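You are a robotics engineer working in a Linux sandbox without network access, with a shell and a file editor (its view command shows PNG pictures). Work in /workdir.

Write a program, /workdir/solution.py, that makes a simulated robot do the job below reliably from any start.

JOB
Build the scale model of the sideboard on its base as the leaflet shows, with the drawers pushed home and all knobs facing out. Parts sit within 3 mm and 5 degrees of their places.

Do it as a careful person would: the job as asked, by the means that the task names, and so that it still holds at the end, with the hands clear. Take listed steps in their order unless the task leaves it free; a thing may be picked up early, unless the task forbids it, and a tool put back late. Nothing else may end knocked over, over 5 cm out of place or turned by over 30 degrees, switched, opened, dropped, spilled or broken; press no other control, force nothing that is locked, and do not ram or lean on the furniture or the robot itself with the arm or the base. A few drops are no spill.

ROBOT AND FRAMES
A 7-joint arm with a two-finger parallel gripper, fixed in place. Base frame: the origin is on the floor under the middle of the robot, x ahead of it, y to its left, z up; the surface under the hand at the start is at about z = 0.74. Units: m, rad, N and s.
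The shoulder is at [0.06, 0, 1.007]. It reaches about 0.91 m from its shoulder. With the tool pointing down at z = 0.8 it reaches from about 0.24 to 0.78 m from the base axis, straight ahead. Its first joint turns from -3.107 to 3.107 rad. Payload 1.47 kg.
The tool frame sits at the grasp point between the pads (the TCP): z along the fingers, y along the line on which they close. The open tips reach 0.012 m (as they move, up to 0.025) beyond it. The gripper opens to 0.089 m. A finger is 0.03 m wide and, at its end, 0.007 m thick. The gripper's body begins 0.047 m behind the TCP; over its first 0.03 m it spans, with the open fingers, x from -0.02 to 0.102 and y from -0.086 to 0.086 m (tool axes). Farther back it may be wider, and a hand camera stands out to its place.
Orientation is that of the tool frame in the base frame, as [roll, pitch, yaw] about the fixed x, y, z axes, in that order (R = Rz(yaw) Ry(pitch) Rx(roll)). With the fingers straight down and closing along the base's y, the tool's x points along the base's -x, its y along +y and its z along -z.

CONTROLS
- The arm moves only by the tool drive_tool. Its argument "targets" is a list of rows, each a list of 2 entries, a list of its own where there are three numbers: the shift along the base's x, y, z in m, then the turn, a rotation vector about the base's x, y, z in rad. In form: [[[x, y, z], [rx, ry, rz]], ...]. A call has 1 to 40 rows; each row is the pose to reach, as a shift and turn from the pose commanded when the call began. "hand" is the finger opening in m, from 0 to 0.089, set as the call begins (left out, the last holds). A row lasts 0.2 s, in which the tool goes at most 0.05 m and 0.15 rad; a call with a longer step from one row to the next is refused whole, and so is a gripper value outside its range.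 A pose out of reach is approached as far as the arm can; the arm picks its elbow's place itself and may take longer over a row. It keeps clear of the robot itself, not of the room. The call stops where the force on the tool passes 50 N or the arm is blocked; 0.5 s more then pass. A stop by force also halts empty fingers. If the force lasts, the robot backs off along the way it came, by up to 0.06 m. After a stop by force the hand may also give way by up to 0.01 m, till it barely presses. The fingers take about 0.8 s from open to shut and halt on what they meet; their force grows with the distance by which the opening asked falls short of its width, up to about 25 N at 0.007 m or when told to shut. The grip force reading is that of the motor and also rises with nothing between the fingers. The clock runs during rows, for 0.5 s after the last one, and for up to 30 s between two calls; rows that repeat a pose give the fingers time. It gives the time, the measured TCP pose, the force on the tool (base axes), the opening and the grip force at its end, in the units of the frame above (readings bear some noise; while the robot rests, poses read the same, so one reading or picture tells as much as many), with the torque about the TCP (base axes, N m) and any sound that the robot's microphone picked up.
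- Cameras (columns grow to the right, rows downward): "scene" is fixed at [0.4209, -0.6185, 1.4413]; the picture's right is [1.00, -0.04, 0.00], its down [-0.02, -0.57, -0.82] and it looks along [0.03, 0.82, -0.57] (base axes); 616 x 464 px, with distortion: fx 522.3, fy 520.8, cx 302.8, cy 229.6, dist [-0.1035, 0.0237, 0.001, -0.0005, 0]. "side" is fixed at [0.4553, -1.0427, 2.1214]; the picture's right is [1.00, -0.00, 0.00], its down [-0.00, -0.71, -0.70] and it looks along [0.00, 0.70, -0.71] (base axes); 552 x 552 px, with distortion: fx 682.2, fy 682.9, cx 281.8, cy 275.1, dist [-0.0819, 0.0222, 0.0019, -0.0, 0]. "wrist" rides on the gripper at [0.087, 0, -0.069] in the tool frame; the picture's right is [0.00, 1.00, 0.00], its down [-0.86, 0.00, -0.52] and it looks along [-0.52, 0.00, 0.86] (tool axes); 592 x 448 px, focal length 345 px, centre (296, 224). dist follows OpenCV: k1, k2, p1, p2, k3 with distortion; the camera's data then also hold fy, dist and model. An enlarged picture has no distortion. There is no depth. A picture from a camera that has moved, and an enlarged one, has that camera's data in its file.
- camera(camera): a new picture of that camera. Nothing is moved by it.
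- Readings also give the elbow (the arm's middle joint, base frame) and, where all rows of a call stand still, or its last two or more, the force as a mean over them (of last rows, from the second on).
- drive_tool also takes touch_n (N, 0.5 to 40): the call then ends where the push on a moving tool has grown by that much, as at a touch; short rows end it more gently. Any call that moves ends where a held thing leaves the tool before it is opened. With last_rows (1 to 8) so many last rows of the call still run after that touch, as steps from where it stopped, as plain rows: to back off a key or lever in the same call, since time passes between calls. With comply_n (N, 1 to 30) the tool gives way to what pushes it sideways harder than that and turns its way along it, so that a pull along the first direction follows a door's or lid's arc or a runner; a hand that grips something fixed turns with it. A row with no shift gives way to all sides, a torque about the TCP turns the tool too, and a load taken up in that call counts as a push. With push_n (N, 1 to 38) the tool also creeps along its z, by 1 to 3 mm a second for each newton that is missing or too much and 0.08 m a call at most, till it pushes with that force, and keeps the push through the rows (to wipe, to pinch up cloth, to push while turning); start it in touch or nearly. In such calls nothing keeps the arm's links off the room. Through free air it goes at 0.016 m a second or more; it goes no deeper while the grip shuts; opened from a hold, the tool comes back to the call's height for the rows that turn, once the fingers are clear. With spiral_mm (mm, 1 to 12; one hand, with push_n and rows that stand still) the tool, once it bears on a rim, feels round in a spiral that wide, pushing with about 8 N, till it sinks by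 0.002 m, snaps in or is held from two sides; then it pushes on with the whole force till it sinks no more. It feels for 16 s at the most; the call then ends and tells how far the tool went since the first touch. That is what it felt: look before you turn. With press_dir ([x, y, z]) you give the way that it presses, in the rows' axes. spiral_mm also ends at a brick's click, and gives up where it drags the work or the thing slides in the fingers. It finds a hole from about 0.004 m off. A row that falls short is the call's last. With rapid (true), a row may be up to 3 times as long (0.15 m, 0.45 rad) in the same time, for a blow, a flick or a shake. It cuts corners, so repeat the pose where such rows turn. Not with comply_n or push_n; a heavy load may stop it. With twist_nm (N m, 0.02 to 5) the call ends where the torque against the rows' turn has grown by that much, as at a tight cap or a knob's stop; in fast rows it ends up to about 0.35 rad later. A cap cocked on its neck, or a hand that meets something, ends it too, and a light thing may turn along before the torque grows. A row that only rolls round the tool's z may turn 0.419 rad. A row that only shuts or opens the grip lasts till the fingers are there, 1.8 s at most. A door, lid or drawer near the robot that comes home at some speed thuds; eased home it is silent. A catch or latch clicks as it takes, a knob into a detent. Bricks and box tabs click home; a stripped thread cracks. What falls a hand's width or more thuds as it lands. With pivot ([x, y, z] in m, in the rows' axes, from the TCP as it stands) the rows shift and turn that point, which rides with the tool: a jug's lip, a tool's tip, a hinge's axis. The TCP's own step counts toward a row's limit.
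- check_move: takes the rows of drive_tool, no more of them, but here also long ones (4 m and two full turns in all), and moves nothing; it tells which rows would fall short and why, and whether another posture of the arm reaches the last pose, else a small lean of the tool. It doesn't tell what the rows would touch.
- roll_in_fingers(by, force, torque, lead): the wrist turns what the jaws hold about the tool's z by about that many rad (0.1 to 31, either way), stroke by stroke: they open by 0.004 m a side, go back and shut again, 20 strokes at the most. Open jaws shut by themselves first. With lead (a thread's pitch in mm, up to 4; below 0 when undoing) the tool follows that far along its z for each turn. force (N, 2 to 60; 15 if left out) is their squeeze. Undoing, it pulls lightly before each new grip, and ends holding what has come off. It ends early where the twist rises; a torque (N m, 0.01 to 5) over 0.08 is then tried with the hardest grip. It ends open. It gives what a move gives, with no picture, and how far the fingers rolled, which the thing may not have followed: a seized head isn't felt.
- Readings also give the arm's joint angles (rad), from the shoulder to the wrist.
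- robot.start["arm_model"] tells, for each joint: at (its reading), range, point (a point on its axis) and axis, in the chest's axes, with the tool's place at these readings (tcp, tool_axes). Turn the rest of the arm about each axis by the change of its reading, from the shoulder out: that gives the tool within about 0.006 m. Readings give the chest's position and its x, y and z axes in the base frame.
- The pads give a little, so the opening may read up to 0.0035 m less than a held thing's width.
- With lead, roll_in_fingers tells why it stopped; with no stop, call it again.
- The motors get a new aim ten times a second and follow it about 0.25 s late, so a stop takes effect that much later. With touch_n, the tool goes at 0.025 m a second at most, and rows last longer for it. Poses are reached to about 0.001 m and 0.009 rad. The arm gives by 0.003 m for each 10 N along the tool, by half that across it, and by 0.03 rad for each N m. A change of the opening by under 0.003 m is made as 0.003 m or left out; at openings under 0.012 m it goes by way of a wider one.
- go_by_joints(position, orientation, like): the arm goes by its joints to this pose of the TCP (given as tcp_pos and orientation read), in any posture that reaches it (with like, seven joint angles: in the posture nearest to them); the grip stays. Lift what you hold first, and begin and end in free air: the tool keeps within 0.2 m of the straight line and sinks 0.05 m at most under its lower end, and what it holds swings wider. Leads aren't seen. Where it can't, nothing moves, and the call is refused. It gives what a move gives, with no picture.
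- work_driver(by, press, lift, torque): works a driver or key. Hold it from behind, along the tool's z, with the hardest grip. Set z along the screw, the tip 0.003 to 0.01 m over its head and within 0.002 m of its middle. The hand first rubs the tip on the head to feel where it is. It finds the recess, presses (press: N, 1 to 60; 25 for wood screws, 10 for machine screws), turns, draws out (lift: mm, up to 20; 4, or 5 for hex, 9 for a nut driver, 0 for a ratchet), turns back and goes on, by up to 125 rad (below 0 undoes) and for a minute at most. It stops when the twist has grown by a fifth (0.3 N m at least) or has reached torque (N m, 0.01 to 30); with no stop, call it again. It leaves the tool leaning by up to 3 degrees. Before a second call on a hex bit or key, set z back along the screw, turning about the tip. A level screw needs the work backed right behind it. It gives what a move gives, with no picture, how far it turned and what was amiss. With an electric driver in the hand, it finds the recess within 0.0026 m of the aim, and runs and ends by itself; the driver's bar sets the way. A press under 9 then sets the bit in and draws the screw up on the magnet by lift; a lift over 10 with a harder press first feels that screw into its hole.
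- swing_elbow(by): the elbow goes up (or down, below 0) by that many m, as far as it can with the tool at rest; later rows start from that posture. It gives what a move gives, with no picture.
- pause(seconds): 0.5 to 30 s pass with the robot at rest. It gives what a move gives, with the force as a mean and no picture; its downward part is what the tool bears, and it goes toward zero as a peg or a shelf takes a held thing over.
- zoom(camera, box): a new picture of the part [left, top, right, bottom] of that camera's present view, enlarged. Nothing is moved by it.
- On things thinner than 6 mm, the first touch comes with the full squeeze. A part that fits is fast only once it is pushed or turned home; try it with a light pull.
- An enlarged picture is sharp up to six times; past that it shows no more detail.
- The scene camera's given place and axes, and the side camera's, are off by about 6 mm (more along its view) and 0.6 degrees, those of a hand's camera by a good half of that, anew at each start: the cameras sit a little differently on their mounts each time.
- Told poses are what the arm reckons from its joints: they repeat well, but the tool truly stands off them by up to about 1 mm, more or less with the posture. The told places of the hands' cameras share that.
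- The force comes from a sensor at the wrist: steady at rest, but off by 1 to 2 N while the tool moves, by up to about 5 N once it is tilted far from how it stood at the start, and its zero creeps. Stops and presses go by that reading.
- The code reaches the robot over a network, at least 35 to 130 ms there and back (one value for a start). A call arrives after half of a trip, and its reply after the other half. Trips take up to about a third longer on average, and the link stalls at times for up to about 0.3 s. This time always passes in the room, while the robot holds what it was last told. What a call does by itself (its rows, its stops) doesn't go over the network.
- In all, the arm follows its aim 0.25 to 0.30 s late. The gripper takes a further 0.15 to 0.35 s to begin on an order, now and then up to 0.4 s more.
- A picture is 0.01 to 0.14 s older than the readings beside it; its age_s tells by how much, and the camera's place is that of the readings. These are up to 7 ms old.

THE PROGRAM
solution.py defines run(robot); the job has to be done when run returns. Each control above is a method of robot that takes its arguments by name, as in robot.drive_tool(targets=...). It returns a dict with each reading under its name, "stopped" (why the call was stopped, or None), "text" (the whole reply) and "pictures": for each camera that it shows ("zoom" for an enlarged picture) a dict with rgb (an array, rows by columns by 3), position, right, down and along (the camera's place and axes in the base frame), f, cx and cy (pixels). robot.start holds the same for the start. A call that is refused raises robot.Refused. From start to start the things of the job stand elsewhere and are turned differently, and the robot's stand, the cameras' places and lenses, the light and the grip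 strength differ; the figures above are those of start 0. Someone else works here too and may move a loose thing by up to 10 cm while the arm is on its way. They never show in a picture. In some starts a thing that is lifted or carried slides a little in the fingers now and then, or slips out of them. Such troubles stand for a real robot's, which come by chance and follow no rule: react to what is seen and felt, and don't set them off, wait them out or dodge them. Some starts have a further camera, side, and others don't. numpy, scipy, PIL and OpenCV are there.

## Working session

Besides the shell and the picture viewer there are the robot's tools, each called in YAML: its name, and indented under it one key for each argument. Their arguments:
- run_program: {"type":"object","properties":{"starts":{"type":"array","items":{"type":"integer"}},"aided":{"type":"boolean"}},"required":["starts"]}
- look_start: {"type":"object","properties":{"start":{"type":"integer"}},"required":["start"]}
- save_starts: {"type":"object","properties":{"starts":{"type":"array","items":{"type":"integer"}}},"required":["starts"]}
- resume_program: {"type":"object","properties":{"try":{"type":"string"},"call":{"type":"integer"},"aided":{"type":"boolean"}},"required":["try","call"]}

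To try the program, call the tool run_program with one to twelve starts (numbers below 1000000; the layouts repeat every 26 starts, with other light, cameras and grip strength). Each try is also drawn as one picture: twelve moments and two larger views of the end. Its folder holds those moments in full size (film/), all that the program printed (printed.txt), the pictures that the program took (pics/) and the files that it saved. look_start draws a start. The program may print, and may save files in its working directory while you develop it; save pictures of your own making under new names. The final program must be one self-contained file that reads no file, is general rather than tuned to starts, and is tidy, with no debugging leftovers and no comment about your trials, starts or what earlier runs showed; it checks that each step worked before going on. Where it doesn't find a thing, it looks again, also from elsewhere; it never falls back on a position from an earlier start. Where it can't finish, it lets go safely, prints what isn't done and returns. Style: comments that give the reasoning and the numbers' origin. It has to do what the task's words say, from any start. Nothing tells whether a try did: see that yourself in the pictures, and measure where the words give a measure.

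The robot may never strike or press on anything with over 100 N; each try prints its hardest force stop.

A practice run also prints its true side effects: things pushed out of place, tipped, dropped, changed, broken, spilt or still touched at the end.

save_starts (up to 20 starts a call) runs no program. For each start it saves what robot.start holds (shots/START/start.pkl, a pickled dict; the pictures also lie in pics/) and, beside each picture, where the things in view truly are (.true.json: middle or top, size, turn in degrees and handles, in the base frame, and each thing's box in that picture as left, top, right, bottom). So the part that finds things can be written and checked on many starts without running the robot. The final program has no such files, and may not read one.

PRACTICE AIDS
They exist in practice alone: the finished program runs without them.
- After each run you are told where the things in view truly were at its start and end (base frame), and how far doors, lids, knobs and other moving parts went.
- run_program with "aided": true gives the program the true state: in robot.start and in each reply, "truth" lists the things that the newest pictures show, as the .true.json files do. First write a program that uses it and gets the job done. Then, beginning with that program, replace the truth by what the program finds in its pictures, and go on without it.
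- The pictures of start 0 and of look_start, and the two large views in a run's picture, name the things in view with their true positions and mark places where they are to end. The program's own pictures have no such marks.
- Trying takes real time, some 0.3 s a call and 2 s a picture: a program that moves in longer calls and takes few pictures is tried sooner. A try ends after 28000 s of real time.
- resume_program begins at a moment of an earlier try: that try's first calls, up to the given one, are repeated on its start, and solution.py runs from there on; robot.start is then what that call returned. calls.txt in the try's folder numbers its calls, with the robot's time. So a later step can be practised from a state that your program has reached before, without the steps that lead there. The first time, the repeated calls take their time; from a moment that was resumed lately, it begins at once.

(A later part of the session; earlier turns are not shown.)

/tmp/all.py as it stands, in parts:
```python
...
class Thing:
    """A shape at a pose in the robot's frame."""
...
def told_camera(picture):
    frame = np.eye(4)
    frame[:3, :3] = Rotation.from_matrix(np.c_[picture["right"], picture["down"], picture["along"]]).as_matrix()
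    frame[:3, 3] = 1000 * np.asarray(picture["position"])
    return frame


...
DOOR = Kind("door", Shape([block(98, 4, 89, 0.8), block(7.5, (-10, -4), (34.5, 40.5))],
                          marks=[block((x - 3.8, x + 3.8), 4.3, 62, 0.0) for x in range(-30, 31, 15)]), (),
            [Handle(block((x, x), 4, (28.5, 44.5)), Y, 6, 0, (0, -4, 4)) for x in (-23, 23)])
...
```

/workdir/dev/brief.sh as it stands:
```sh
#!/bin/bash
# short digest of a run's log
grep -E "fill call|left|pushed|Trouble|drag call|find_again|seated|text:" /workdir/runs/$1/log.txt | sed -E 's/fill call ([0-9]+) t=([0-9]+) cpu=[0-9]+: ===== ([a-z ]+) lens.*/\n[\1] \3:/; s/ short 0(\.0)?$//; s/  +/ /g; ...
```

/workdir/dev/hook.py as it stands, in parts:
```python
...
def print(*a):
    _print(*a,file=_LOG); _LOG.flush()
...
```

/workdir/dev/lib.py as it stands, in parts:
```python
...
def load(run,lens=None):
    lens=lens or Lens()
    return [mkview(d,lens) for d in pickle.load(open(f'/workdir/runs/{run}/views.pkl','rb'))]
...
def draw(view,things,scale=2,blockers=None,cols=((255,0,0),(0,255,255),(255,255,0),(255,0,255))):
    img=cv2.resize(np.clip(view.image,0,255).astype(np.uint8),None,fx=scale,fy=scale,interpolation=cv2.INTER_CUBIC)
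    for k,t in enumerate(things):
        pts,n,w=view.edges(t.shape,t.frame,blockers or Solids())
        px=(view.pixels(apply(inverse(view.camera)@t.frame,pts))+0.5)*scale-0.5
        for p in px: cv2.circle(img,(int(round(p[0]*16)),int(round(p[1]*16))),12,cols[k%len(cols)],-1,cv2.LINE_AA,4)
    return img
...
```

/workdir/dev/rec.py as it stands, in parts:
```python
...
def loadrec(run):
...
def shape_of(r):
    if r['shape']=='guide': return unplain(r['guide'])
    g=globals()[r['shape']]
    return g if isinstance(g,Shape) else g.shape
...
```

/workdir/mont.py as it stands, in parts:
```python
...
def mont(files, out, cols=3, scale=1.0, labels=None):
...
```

```bash
cd /workdir && for s in 2 3 4 6; do echo "== $s"; grep -B7 -A3 "^Trouble:" runs/012_start$s/log.txt | grep -v guide_shift | cut -c1-190 | sed -E 's/the commanded pose.*F=/F=/' ; done | head -120
```

```text
== 2
  seated: [-0.1  0.8 -0.9] 0.6 0.97
fill call 58 t=145 cpu=50: ===== end lens (0.9 -4.8 -2.9 | 0.4 0.1 0.0)
pick call 58 t=145 cpu=50: end at (69.3 484.4 799.6 | -0.9 -2.6 -36.4) cost 0.00 tool [ 89. 486. 847. -36.  -2.   2.]
      call 59 t=148 text: out of reach, approached as far as the arm can: row 11 (row 11: joint 1 at its end (1 is at the shoulder); short by 0.037 m and 0.017 rad)
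    #17 come_over locate END pics [25] score 0.94 shown 99 d=(-0.8 -0.4 0.0 | 0.0 0.0 0.1)
      call 61 t=149 text: out of reach, approached as far as the arm can: row 1 (row 1: joint 1 at its end (1 is at the shoulder); short by 0.033 m and 0.017 rad)
      call 62 t=152 text: out of reach, approached as far as the arm can: row 8 (row 8: joint 1 at its end (1 is at the shoulder); short by 0.005 m and 0.0 rad)
Trouble: the fingers did not close on the end
find_again call 65 t=154 cpu=50: end at (68.4 484.5 799.6 | -0.8 -2.6 -36.4)
      call 66 t=156 text: out of reach, approached as far as the arm can: row 4 (row 4: joint 1 at its end (1 is at the shoulder); short by 0.023 m and 0.017 rad)
Trouble (gave up): a end is lost
fill call 87 t=188 cpu=57: ===== divider lens (0.9 -4.8 -2.9 | 0.4 0.1 0.0)
pick call 87 t=188 cpu=57: divider at (34.3 510.4 799.6 | 0.2 -0.0 -36.5) cost 0.00 tool [ 93. 511. 847. -39.  -0.  -0.]
      call 88 t=193 text: out of reach, approached as far as the arm can: row 21 (row 21: joint 1 at its end (1 is at the shoulder); short by 0.01 m and 0.017 rad)
    #18 come_over locate DIVIDER pics [36] score 0.00 shown 0 d=(-0.0 0.0 0.0 | -0.0 0.0 0.0)
Trouble: the divider is not where it was
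find_again call 92 t=198 cpu=57: divider at (34.3 510.4 799.6 | 0.2 -0.0 -36.5)
Trouble (gave up): a divider is lost
fill call 114 t=233 cpu=64: ===== divider lens (0.9 -4.8 -2.9 | 0.4 0.1 0.0)
--
    #132 check locate DRAWER pics [95] score 1.00 shown 9 d=(-2.8 1.3 -4.0 | 0.1 0.1 -0.2)
  seated: [-2.8  1.3 -4. ] 0.3 1.00
fill call 333 t=578 cpu=73: ===== drawer lens (0.9 -4.8 -2.9 | 0.4 0.1 0.0)
pick call 333 t=578 cpu=73: drawer at (771.0 -31.4 760.5 | 0.0 -0.0 -100.1) cost 0.00 tool [ -2. 678. 794. -98.   0.  -0.]
    #133 come_over locate DRAWER pics [96] score 0.99 shown 100 d=(0.1 0.0 0.2 | 0.2 -0.1 0.1)
put call 339 t=591 cpu=73: (36.0 -3.0 20.5 | -0.0 0.0 0.0) w=4.8 q=[ 0.3  1.  -0.5  1.1  0.4  1.1  1.5]
      call 340 t=592 drive_tool stopped: stopped in row 4: the held thing left the tool; F=[0.4, -0.4, 1.1] w=0.0
Trouble: the arm stopped on its way: stopped in row 4: the held thing left the tool; the commanded pose is now the measured one
find_again call 342 t=594 cpu=73: drawer at (771.0 -31.5 760.7 | 0.0 -0.3 -100.0)
pick call 346 t=601 cpu=75: drawer at (773.8 -31.4 760.8 | -0.1 0.1 -100.0) cost 0.00 tool [ -2. 681. 794. -98.   0.   0.]
    #134 come_over locate DRAWER pics [99] score 0.99 shown 108 d=(-0.2 -0.1 0.1 | 0.2 -0.1 -0.1)
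== 3
    #130 check locate WIDE_BOARD pics [74] score 0.99 shown 27 d=(2.5 -0.1 4.2 | 0.0 -1.1 -0.0)
  seated: [ 2.5 -0.1  4.2] 1.1 0.99
fill call 261 t=479 cpu=62: ===== drawer lens (1.9 -6.2 6.1 | 0.3 -0.1 0.3)
pick call 261 t=479 cpu=62: drawer at (436.2 -565.5 760.4 | -0.2 -0.1 72.9) cost 0.00 tool [-55. 705. 793. 128.   0.  -0.]
    #131 come_over locate DRAWER pics [75] score 1.00 shown 101 d=(0.6 -0.2 0.4 | 0.4 0.1 -0.1)
put call 267 t=493 cpu=63: (-36.0 -3.0 20.5 | -0.0 -0.0 -0.0) w=4.7 q=[-0.6  1.2 -0.9  0.8  0.8  1.4 -2.5]
      call 268 t=495 drive_tool stopped: stopped in row 8: the held thing left the tool; F=[0.4, 0.4, 0.1] w=0.0
Trouble: the arm stopped on its way: stopped in row 8: the held thing left the tool; the commanded pose is now the measured one
find_again call 270 t=496 cpu=63: drawer at (436.6 -565.0 760.8 | 0.2 0.2 72.8)
pick call 274 t=504 cpu=65: drawer at (425.8 -552.0 760.4 | 0.0 0.0 72.7) cost 0.00 tool [-55. 689. 793. 127.  -0.   0.]
    #132 come_over locate DRAWER pics [78] score 1.00 shown 103 d=(0.2 -0.6 0.5 | 0.4 0.1 -0.2)
== 4
    #118 check locate NARROW_BOARD pics [68] score 1.00 shown 20 d=(-3.0 0.5 -2.5 | 0.2 0.5 -0.1)
  seated: [-3.   0.5 -2.5] 0.5 1.00
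fill call 260 t=476 cpu=58: ===== narrow backboard lens (1.3 2.6 -1.2 | 0.3 0.1 -0.1)
pick call 260 t=476 cpu=58: narrow backboard at (698.2 7.7 792.6 | 0.1 0.2 -41.4) cost 0.00 tool [  1. 638. 846. -42.   0.   0.]
    #119 come_over locate NARROW_BOARD pics [69] score 0.98 shown 40 d=(0.0 -0.3 -0.0 | -0.1 -0.1 -0.1)
      call 266 t=486 drive_tool stopped: stopped in row 3: the held thing left the tool; F=[-0.2, -0.3, -0.4] w=0.0
Trouble: the narrow backboard did not come up
find_again call 268 t=488 cpu=58: narrow backboard at (698.0 7.5 792.6 | 0.0 0.1 -41.5)
Trouble (gave up): a narrow backboard is lost
fill call 290 t=523 cpu=62: ===== wide backboard lens (1.3 2.6 -1.2 | 0.3 0.1 -0.1)
--
    #216 look_in_hand locate PLANK pics [122] score 0.95 shown 21 d=(-0.1 0.0 2.1 | -0.1 -1.3 0.0)
      call 517 t=882 drive_tool stopped: stopped in row 5: the force on the tool changed by as much as was asked; the commanded pose now lies on the row's line, as far along as the tool got 
  left 1.8 push [-1.3  0.8 -3.6] moment [ 0.11 -0.01  0.03]
      call 520 t=885 drive_tool stopped: stopped in row 3: the force on the tool changed by as much as was asked; the commanded pose now lies on the row's line, as far along as the tool got 
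  left 2.1 push [-1.5  0.5 -3.5] moment [0.06 0.   0.04]
  left 2.1 short 4.7
Trouble: the top plank does not go in
put call 523 t=888 cpu=73: (-16.3 -120.4 -26.4 | 0.1 0.2 4.7) w=41.6 q=[-0.6  0.4  1.1  1.8 -0.1  1.2  1.2]
    #218 look_in_hand refine PLANK pics [123] score 0.95 shown 23 d=(-0.3 0.1 -0.3 | 0.2 0.4 0.1)
    #219 look_in_hand locate PLANK pics [123] score 0.99 shown 22 d=(5.7 -0.0 0.9 | 0.1 -0.3 -0.0)
== 6
  seated: [-4.2  0.1 -0.9] 0.1 1.00
fill call 389 t=732 cpu=67: ===== top plank lens (-1.1 -3.0 -3.8 | -0.2 0.3 -0.2)
drag call 389 t=732 cpu=68: top plank at (-0.1 -97.6 -26.9 | 0.0 -0.1 179.5) by [-21. -21.  -0.] tool [ 44. 394. 775.  91.   0.  -0.]
    #188 come_over locate PLANK pics [101, 102] score 0.97 shown 47 d=(0.6 1.0 -0.1 | -0.0 0.2 -0.1)
      call 396 t=747 drive_tool stopped: stopped in row 6: the force on the tool changed by as much as was asked; the commanded pose now lies on the row's line, as far along as the tool got 
pick call 398 t=750 cpu=69: top plank at (324.9 254.2 745.3 | -0.2 -0.0 134.3) cost 1.00 tool [ 44. 367. 771.  90.  -0.  -0.]
    #189 come_over locate PLANK pics [103, 104] score 0.20 shown 89 d=(0.7 8.1 0.0 | 0.0 -0.0 -3.8)
Trouble: the top plank is not where it was
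find_again call 404 t=758 cpu=69: top plank at (324.9 254.2 745.3 | -0.2 -0.0 134.3)
pick call 408 t=765 cpu=73: top plank at (325.9 253.6 745.5 | -0.0 0.0 126.8) cost 1.00 tool [ 44. 367. 771.  83.  -0.  -0.]
    #190 come_over locate PLANK pics [107, 108] score 0.97 shown 90 d=(0.9 0.5 -0.1 | -0.0 0.1 -0.1)
put call 416 t=784 cpu=73: (-0.0 -21.0 95.5 | 0.0 0.0 0.0) w=41.6 q=[ 0.1  0.   0.7  2.6 -0.   0.5 -1.4]
    #191 look_in_hand refine PLANK pics [109] score 0.91 shown 18 d=(-0.0 -0.0 0.1 | -0.0 0.1 -0.1)
    #192 look_in_hand locate PLANK pics [109] score 0.91 shown 18 d=(-0.0 -0.0 0.1 | -0.0 0.1 -0.1)
    #194 look_in_hand refine PLANK pics [110] score 0.91 shown 18 d=(-0.0 -0.1 0.0 | -0.0 0.0 0.0)
    #195 look_in_hand locate PLANK pics [110] score 0.91 shown 18 d=(-0.0 -0.1 0.0 | -0.0 0.0 0.0)
Trouble: the top plank has slid too far in the fingers
put call 423 t=795 cpu=74: (-0.6 -124.8 -27.0 | -0.2 -0.0 171.9) w=41.6 q=[-0.4  0.1  1.2  2.1 -0.1  1.   1.6]
    #197 look_in_hand refine PLANK pics [111] score 1.00 shown 17 d=(-0.0 0.0 0.0 | 0.0 0.1 -0.0)
    #198 look_in_hand locate PLANK pics [111] score 1.00 shown 17 d=(-0.0 0.0 0.0 | 0.0 0.1 -0.0)
```

```bash
cd /workdir && awk '/===== door/{c++} c==2' runs/012_start1/log.txt | grep -v "call [0-9]* t=[0-9]* drive" | head -24 | cut -c1-150; python3 - <<'EOF'
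import sys; sys.path.insert(0,'/workdir')
from dev.rec import *
V,rec,lens=loadrec('012_start1')
ks=[k for k,r in enumerate(rec) if r['shape']=='DOOR' and r['caller'] in('come_over','look_in_hand') and not (r['caller']=='look_in_hand' and r['fn']=='locate')]
print(ks)
ims=[]
for k in (ks[3],ks[5]):
    r=rec[k]; v=V[r['views'][-1]]
    th=[Thing(DOOR.shape,r['frame'])]
    if r['caller']=='look_in_hand': th.append(Thing(shape_of(rec[k+2]),rec[k+2]['frame']))
    ims.append(draw(v,th,2.2)[:,330:1000])
mont(ims,'v/a.png',2,1)
EOF
```

```text
fill call 355 t=660 cpu=72: ===== door lens (3.2 0.4 -2.0 | 0.2 0.4 0.3)
pick call 355 t=660 cpu=73: door at (568.6 159.4 792.4 | 0.2 -0.2 -36.8) cost 0.00 tool [ 19. 519. 845. -56.   0.  -0.]
    #168 come_over locate DOOR pics [91] score 0.89 shown 95 d=(-0.0 1.4 -0.0 | 0.5 -0.0 -0.3)
put call 361 t=671 cpu=73: (123.0 -35.0 44.5 | 0.0 0.0 0.0) w=4.0 q=[ 0.4  0.3 -0.   2.   0.   0.9  1. ]
    #169 look_in_hand refine DOOR pics [92] score 0.81 shown 84 d=(0.2 0.4 -0.1 | 0.2 0.1 -0.8)
    #170 look_in_hand locate DOOR pics [92] score 0.86 shown 103 d=(3.6 0.4 -3.8 | 0.2 -6.1 -0.8)
    #171 guide_shift refine guide pics [92] score 0.83 shown 217 d=(0.1 0.4 -0.3 | -0.0 -0.0 -0.1)
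    #172 look_in_hand refine DOOR pics [93] score 0.84 shown 84 d=(0.5 0.1 0.2 | -0.0 -0.2 -0.3)
    #173 look_in_hand locate DOOR pics [93] score 0.82 shown 101 d=(2.9 0.2 -5.0 | -0.2 -6.3 -0.1)
    #174 guide_shift refine guide pics [93] score 0.84 shown 261 d=(0.1 0.6 -0.2 | -0.0 -0.0 -0.1)
  left 89.8 push [ 0.1  0.2 -2.4] moment [-0.04 -0.1  -0.  ]
  left 89.8 short 0.0
    #175 look_in_hand refine DOOR pics [94] score 0.79 shown 84 d=(1.0 0.0 -0.0 | 0.1 -0.3 -0.1)
    #176 look_in_hand locate DOOR pics [94] score 0.75 shown 98 d=(11.9 0.1 2.4 | 0.3 -13.5 -0.0)
    #177 guide_shift refine guide pics [94] score 0.83 shown 221 d=(0.1 0.6 -0.2 | -0.0 -0.0 -0.1)
  left 89.6 push [ 0.   0.7 -2.6] moment [-0.01 -0.1  -0.  ]
  left 89.6 short 0.0
    #178 look_in_hand refine DOOR pics [95] score 0.84 shown 84 d=(-0.1 -0.0 0.2 | -0.1 -0.0 0.0)
    #179 look_in_hand locate DOOR pics [95] score 0.80 shown 98 d=(10.8 0.1 1.7 | 0.1 -13.3 0.1)
    #180 guide_shift refine guide pics [95] score 0.84 shown 169 d=(0.4 0.8 -0.3 | -0.0 -0.0 -0.1)
  left 89.7 push [-0.1  0.5 -2.3] moment [-0.03 -0.07  0.  ]
  left 89.7 short 0.0
    #181 look_in_hand refine DOOR pics [96] score 0.81 shown 84 d=(-0.3 0.1 0.1 | 0.1 0.1 0.0)
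    #182 look_in_hand locate DOOR pics [96] score 0.73 shown 81 d=(8.3 0.0 -9.0 | -0.1 2.4 -0.1)
[159, 160, 163, 168, 169, 172, 175, 178, 181, 184, 187, 190, 193, 196, 199, 202, 205, 208]
```

View /workdir/v/a.png

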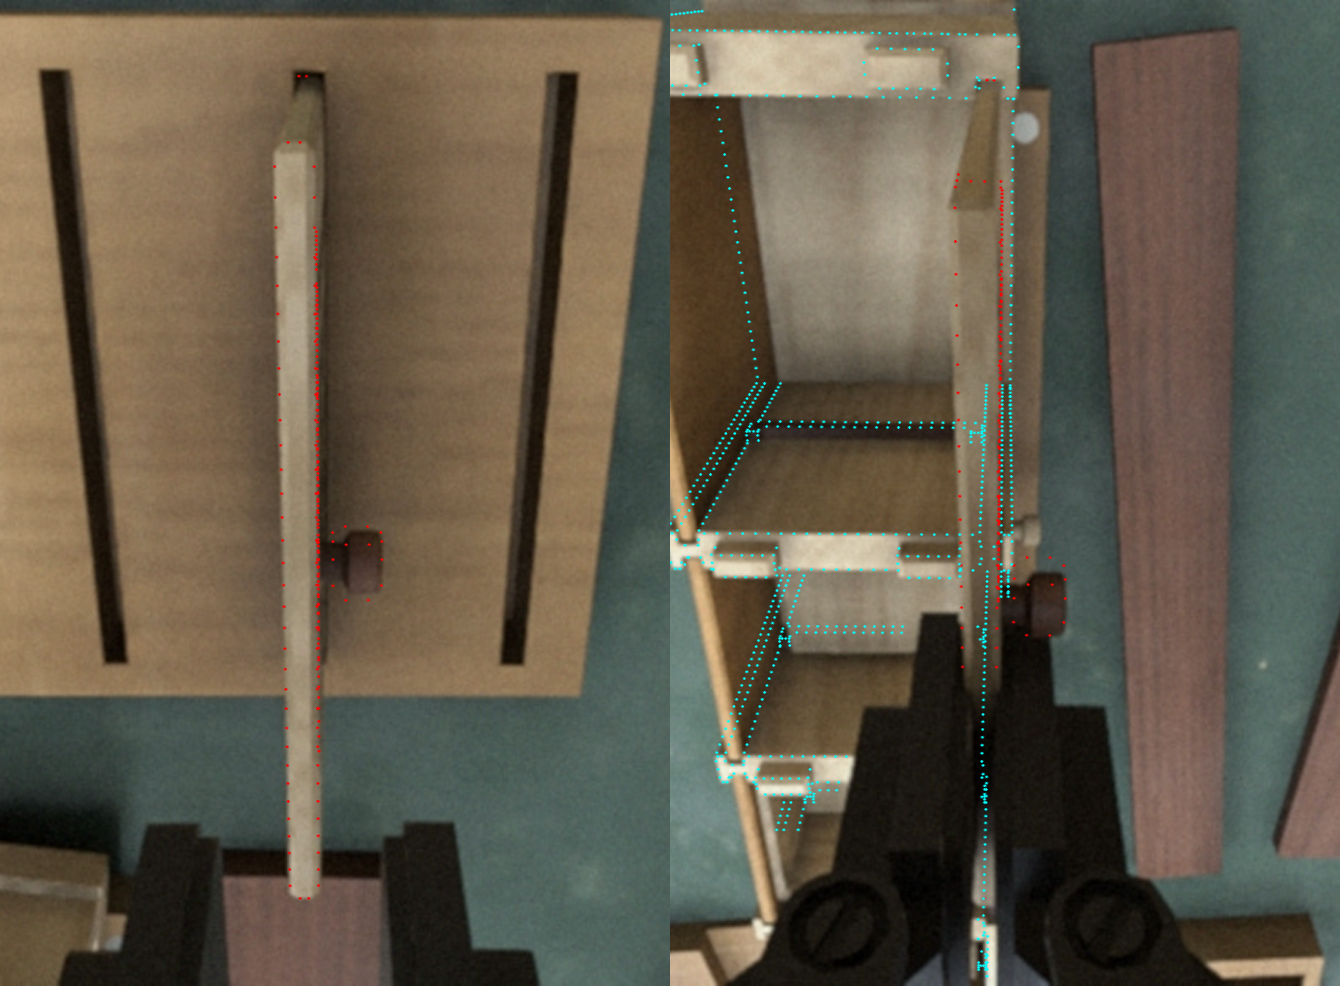

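```bash
cd /workdir && cat > dev/t13.py <<'EOF'
from dev.lib import *
ims=[]
for s in range(13):
    st=pickle.load(open(f'shots/{s}/start.pkl','rb'))
    p=st['pictures']['scene']
    print(s,told_camera(p)[:3,3].round(),np.round(p['along'],2),p['f'],p['rgb'].shape[:2],'side' in st['pictures'] and (told_camera(st['pictures']['side'])[:3,3].round(),np.round(st['pictures']['side']['along'],2)), [k for k in p if k not in('rgb','f','cx','cy','position','right','down','along')] if s==0 else '')
    ims.append(cv2.resize(p['rgb'],(480,360)))
mont(ims[:12],'v/a.png',4,0.9,list(range(12)))
EOF
python3 -m dev.t13
```

```text
0 [ 421. -618. 1441.] [ 0.03  0.82 -0.57] 522.3 (464, 616) (array([  455., -1043.,  2121.]), array([ 0.  ,  0.7 , -0.71])) ['fy', 'dist', 'model', 'age_s']
1 [ 948. -729. 1587.] [-0.38  0.76 -0.53] 563.2 (464, 616) (array([  540., -1218.,  1780.]), array([-0.04,  0.86, -0.5 ])) 
2 [ 920. -692. 1730.] [-0.36  0.66 -0.66] 563.2 (464, 616) (array([  580., -1210.,  1867.]), array([-0.09,  0.81, -0.58])) 
3 [ 202. -662. 1755.] [ 0.22  0.47 -0.85] 419.5 (464, 616) (array([ 166.,  481., 1710.]), array([ 0.22, -0.52, -0.82])) 
4 [-270.  371. 1542.] [ 0.7  -0.09 -0.71] 438.4 (464, 616) (array([ 855., -493., 1547.]), array([-0.36,  0.6 , -0.71])) 
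5 [ -52. -694. 1443.] [ 0.5   0.58 -0.65] 439.0 (464, 616) (array([ -31.,  678., 1443.]), array([ 0.45, -0.62, -0.64])) 
6 [-276.  608. 1680.] [ 0.56 -0.24 -0.79] 431.0 (464, 616) (array([-931.,  946., 1962.]), array([ 0.71, -0.33, -0.62])) 
7 [ 760. -778. 1860.] [-0.2   0.65 -0.74] 524.8 (464, 616) (array([ 1045., -1674.,  2107.]), array([-0.25,  0.8 , -0.55])) 
8 [ 820. -561. 1525.] [-0.27  0.68 -0.68] 413.7 (464, 616) (array([ 1260., -1474.,  2257.]), array([-0.3 ,  0.73, -0.61])) 
9 [-490.  546. 1940.] [ 0.6  -0.13 -0.79] 563.2 (464, 616) (array([-273.,  825., 1445.]), array([ 0.55, -0.54, -0.64])) 
10 [ 332. -572. 1954.] [ 0.01  0.63 -0.78] 563.2 (464, 616) (array([-220.,  639., 1693.]), array([ 0.51, -0.26, -0.82])) 
11 [1113.  491. 1953.] [-0.5  -0.37 -0.78] 549.7 (464, 616) (array([-320., -760., 1953.]), array([ 0.5 ,  0.44, -0.75])) 
12 [ 665. -307. 1691.] [-0.16  0.54 -0.83] 379.8 (464, 616) (array([-156.,  357., 1690.]), array([ 0.51,  0.02, -0.86])) 
```

View /workdir/v/a.png

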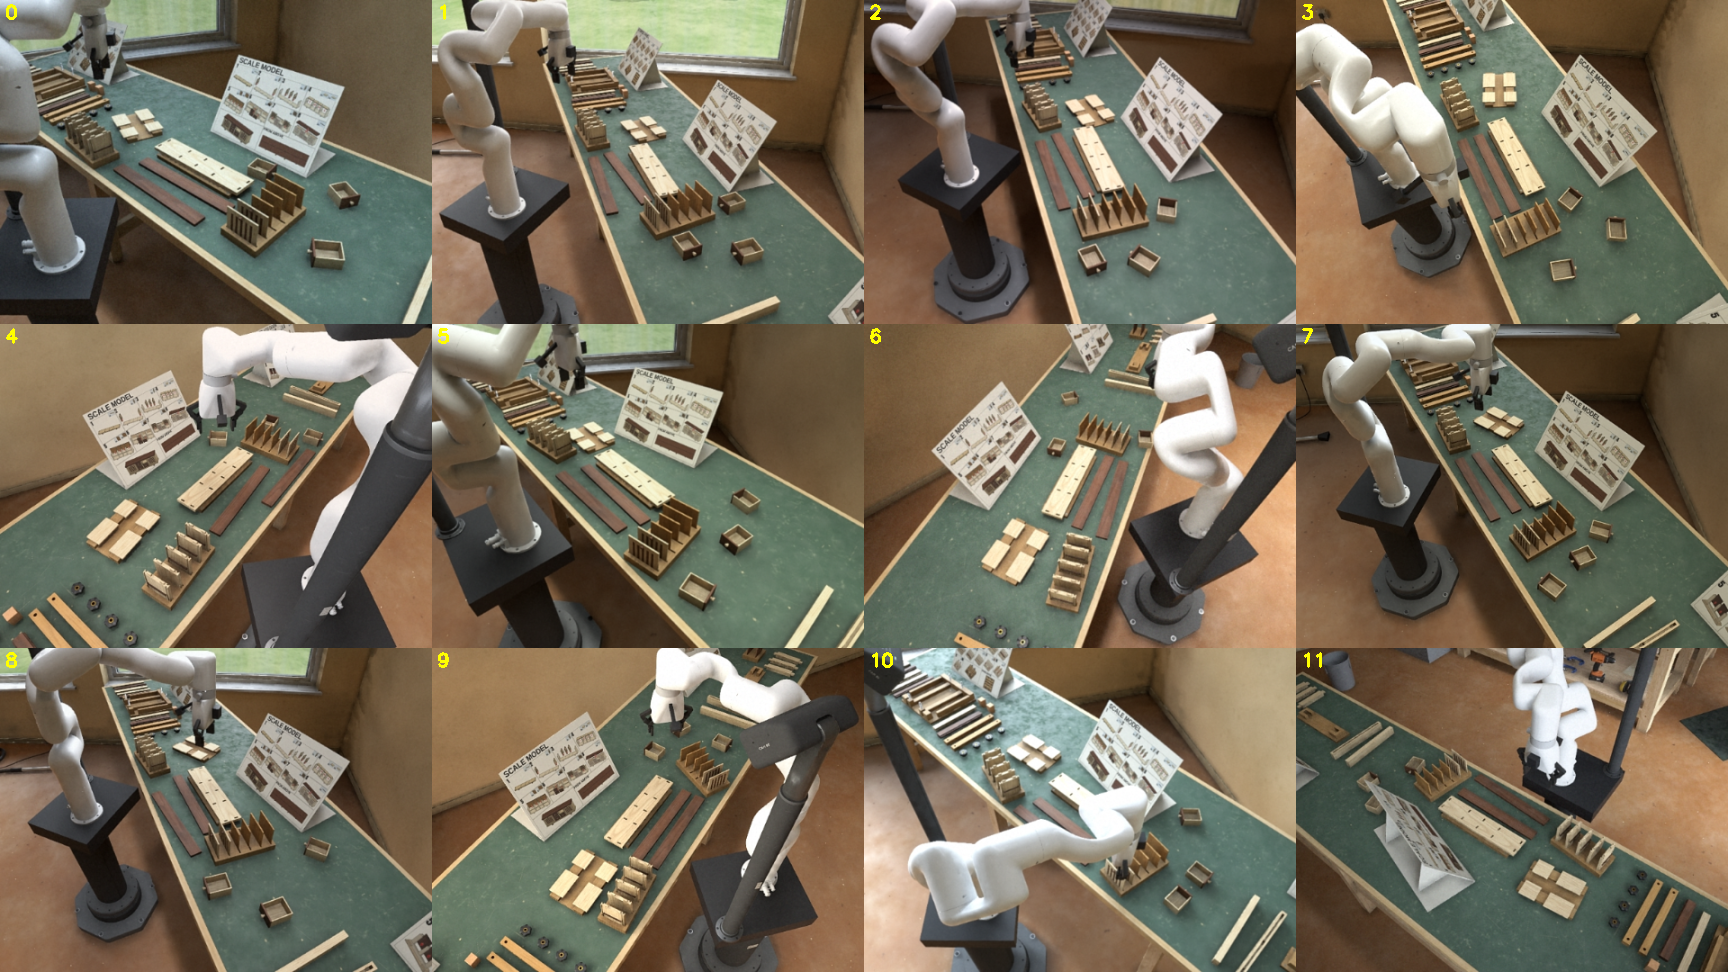

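```bash
cd /workdir && awk '/===== divider/{c++} c==2' runs/012_start1/log.txt | grep -v "call [0-9]* t=[0-9]* drive" | head -22 | cut -c1-130;  for s in 3 4 5 6; do echo "== $s"; dev/brief.sh 012_start$s 1200 | sed -E 's/seated: \[[^]]*\] [0-9.]+ [0-9.]+//; s/ push \[[^]]*\]/p/g; s/; left / /g; s/call [0-9]+ t=[0-9]+[^;]*//g; s/^\[[0-9]+\] //' | tr '\n' ' ' | cut -c1-1300; echo; done
```

```text
fill call 98 t=218 cpu=52: ===== divider lens (3.2 0.4 -2.0 | 0.2 0.4 0.3)
pick call 98 t=218 cpu=52: divider at (50.1 549.9 799.9 | -0.1 -0.0 -41.0) cost 0.00 tool [ 91. 550. 848. -42.  -0.   0.]
    #38 come_over locate DIVIDER pics [34] score 0.89 shown 147 d=(-0.0 0.1 0.0 | -0.0 0.1 -0.1)
put call 104 t=230 cpu=52: (0.0 -0.0 45.0 | 0.0 0.0 0.0) w=10.0 q=[ 1.5  0.4  0.1  1.8 -0.1  0.9  0.8]
    #39 look_in_hand refine DIVIDER pics [35] score 0.93 shown 118 d=(0.0 -0.4 -0.2 | -0.2 -0.3 -0.1)
    #40 look_in_hand locate DIVIDER pics [35] score 0.93 shown 118 d=(0.0 -0.4 -0.2 | -0.2 -0.3 -0.1)
    #41 guide_shift refine guide pics [35] score 0.83 shown 256 d=(-0.2 0.0 -0.1 | -0.0 -0.0 0.1)
    #42 look_in_hand refine DIVIDER pics [36] score 0.93 shown 108 d=(-0.3 0.2 0.1 | 0.1 0.3 0.1)
    #43 look_in_hand locate DIVIDER pics [36] score 0.91 shown 108 d=(-0.2 -0.4 -0.5 | -0.2 0.3 -0.0)
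    #44 guide_shift refine guide pics [36] score 0.81 shown 213 d=(0.1 -0.2 -0.1 | 0.0 0.0 0.1)
  left 6.1 push [-0.8 -0.1 -1.8] moment [ 0.   -0.13 -0.  ]
  left 6.1 short 0.0
    #45 look_in_hand refine DIVIDER pics [37] score 0.92 shown 108 d=(-0.0 -0.0 0.0 | -0.0 0.1 -0.0)
    #46 look_in_hand locate DIVIDER pics [37] score 0.92 shown 108 d=(-0.0 -0.0 0.0 | -0.0 0.1 -0.0)
    #47 guide_shift refine guide pics [37] score 0.81 shown 214 d=(0.0 -0.2 -0.1 | 0.0 0.0 0.0)
  left 6.8 push [ 0.   0.1 -2.6] moment [-0.01 -0.09 -0.01]
  left 6.8 short 0.0
    #48 look_in_hand refine DIVIDER pics [38] score 0.92 shown 108 d=(-0.0 0.1 0.0 | 0.0 -0.0 0.0)
    #49 look_in_hand locate DIVIDER pics [38] score 0.84 shown 108 d=(-0.0 0.8 0.7 | 0.3 0.0 0.0)
    #50 guide_shift refine guide pics [38] score 0.83 shown 213 d=(0.1 0.1 -0.1 | 0.0 -0.0 0.0)
  left 5.5 push [-2.4 -0.6 -2.9] moment [ 0.04 -0.25  0.01]
  left 5.0 push [-1.2 -1.1 -0.7] moment [ 0.03 -0.07  0.03]
== 3
;[42] end: 4.0p 4.0 0.3;  end: 7.8p 7.8 1.0;  divider: 0.7;  divider: 0.4;  divider: 0.2;  wide shelf: 0.2;  narrow shelf: 0.7;  narrow shelf: 0.7;  wide shelf: 0.2;  wide backboard: 0.6;  narrow backboard: 0.1;  narrow backboard: 0.3;  wide backboard: 0.6;  drawer:; ; the commanded pose is now the measured one F=[0.4, 0.4, 0.1] w=0.0;Trouble: the arm stopped on its way: stopped in row 8: the held thing left the tool; the commanded pose is now the measured one;find_again ; pushed -5.0;  drawer: 0.0 short 12; pushed -5.0;  drawer: -3.5;  door: 0.1;  door: 0.9;  top plank: -0.2;  top plank:;drag ; pushed 0.3; ; 

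== 4
;[42] end: 5.6p 5.6 0.2;  end: 0.2;  divider: -0.0;  divider: -0.4;  divider: 5.9p -0.3;  wide shelf: 0.1;  narrow shelf: 0.1;  narrow shelf: 2.0p 2.0 3.3p 3.7p 3.5p 3.6p 3.6 45.0p 45.0p 45.0 -3.5;  wide shelf: 2.1p 1.8p -0.6;  wide backboard: 0.0;  narrow backboard: 0.2;  narrow backboard:; ; the commanded pose is now the measured one F=[-0.2, -0.3, -0.4] w=0.0;Trouble: the narrow backboard did not come up;find_again ;Trouble (gave up): a narrow backboard is lost wide backboard: 0.4;  drawer: 0.0 short 12; pushed -5.0;  drawer: 0.0 short 12; pushed -5.0;  drawer: 0.5 -0.6;  door: 90.1p 90.1 88.8p -0.6;  door: 90.4p 90.4 90.2p 0.6;  top plank: -0.0;  top plank: 2.4p 2.6p 2.5p 2.7p 2.7 short 4.7 2.8p 2.7p 2.9p 2.9p 2.9 short 4.7 2.5p 2.5p 2.6p 2.6p 2.6 short 4.7 2.1p 2.1 short 4.7 6.0p 1.8p 1.8 short 4.7 1.8p 2.1p 2.1 short 4.7;Trouble: the top plank does not go in 3.1p 3.0p 2.8p 2.9p 2.9 2.2p 2.3p 2.5p 2.2p 2.2 1.6p 1.5p 1.4p 1.6p 1.6 1.0 0.0 short 4.7; pushed 0.5; ; 

== 5
;[42] end: -0.1;  end: -0.1;  divider: 4.9p 4.9 6.4p 6.4 6.3p 6.3 6.5p 6.5 -0.8;  divider: -0.6;  divider: 4.6p -0.6;  wide shelf: 0.0;  narrow shelf: 0.4;  narrow shelf: 0.5;  wide shelf: 0.0;  wide backboard: 0.1;  narrow backboard: 88.6p 88.6 -0.1;  narrow backboard: 0.2;  wide backboard: 0.1;  drawer: 0.0 short 12; pushed -5.0;  drawer: 0.0 short 12; pushed -5.0;  drawer: -1.1;  door: -0.3;  door: 0.4;  top plank: -0.5;  top plank:;drag ; pushed 7.2; ; 

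== 6
;[42] end: -0.1;  end: -0.0;  divider: 5.2p 5.2 0.1;  divider: 0.1;  divider: 5.6p 5.3p -0.3;  wide shelf: -0.1;  narrow shelf: 0.1;  narrow shelf: 0.6;  wide shelf: 1.6p 1.6 0.1;  wide backboard: 0.6;  narrow backboard: -0.0;  narrow backboard: -0.0;  wide backboard: 0.8;  drawer: 0.0 short 12; pushed -5.0;  drawer: 0.0 short 12; pushed -5.0;  drawer: -1.4;  door: 90.0p 90.0 0.2;  door: 0.3;  top plank: -0.2;  top plank:;drag ;Trouble: the top plank is not where it was;find_again ;Trouble: the top plank has slid too far in the fingers -0.1 0.0 short 4.7; pushed -0.3; ; 
```

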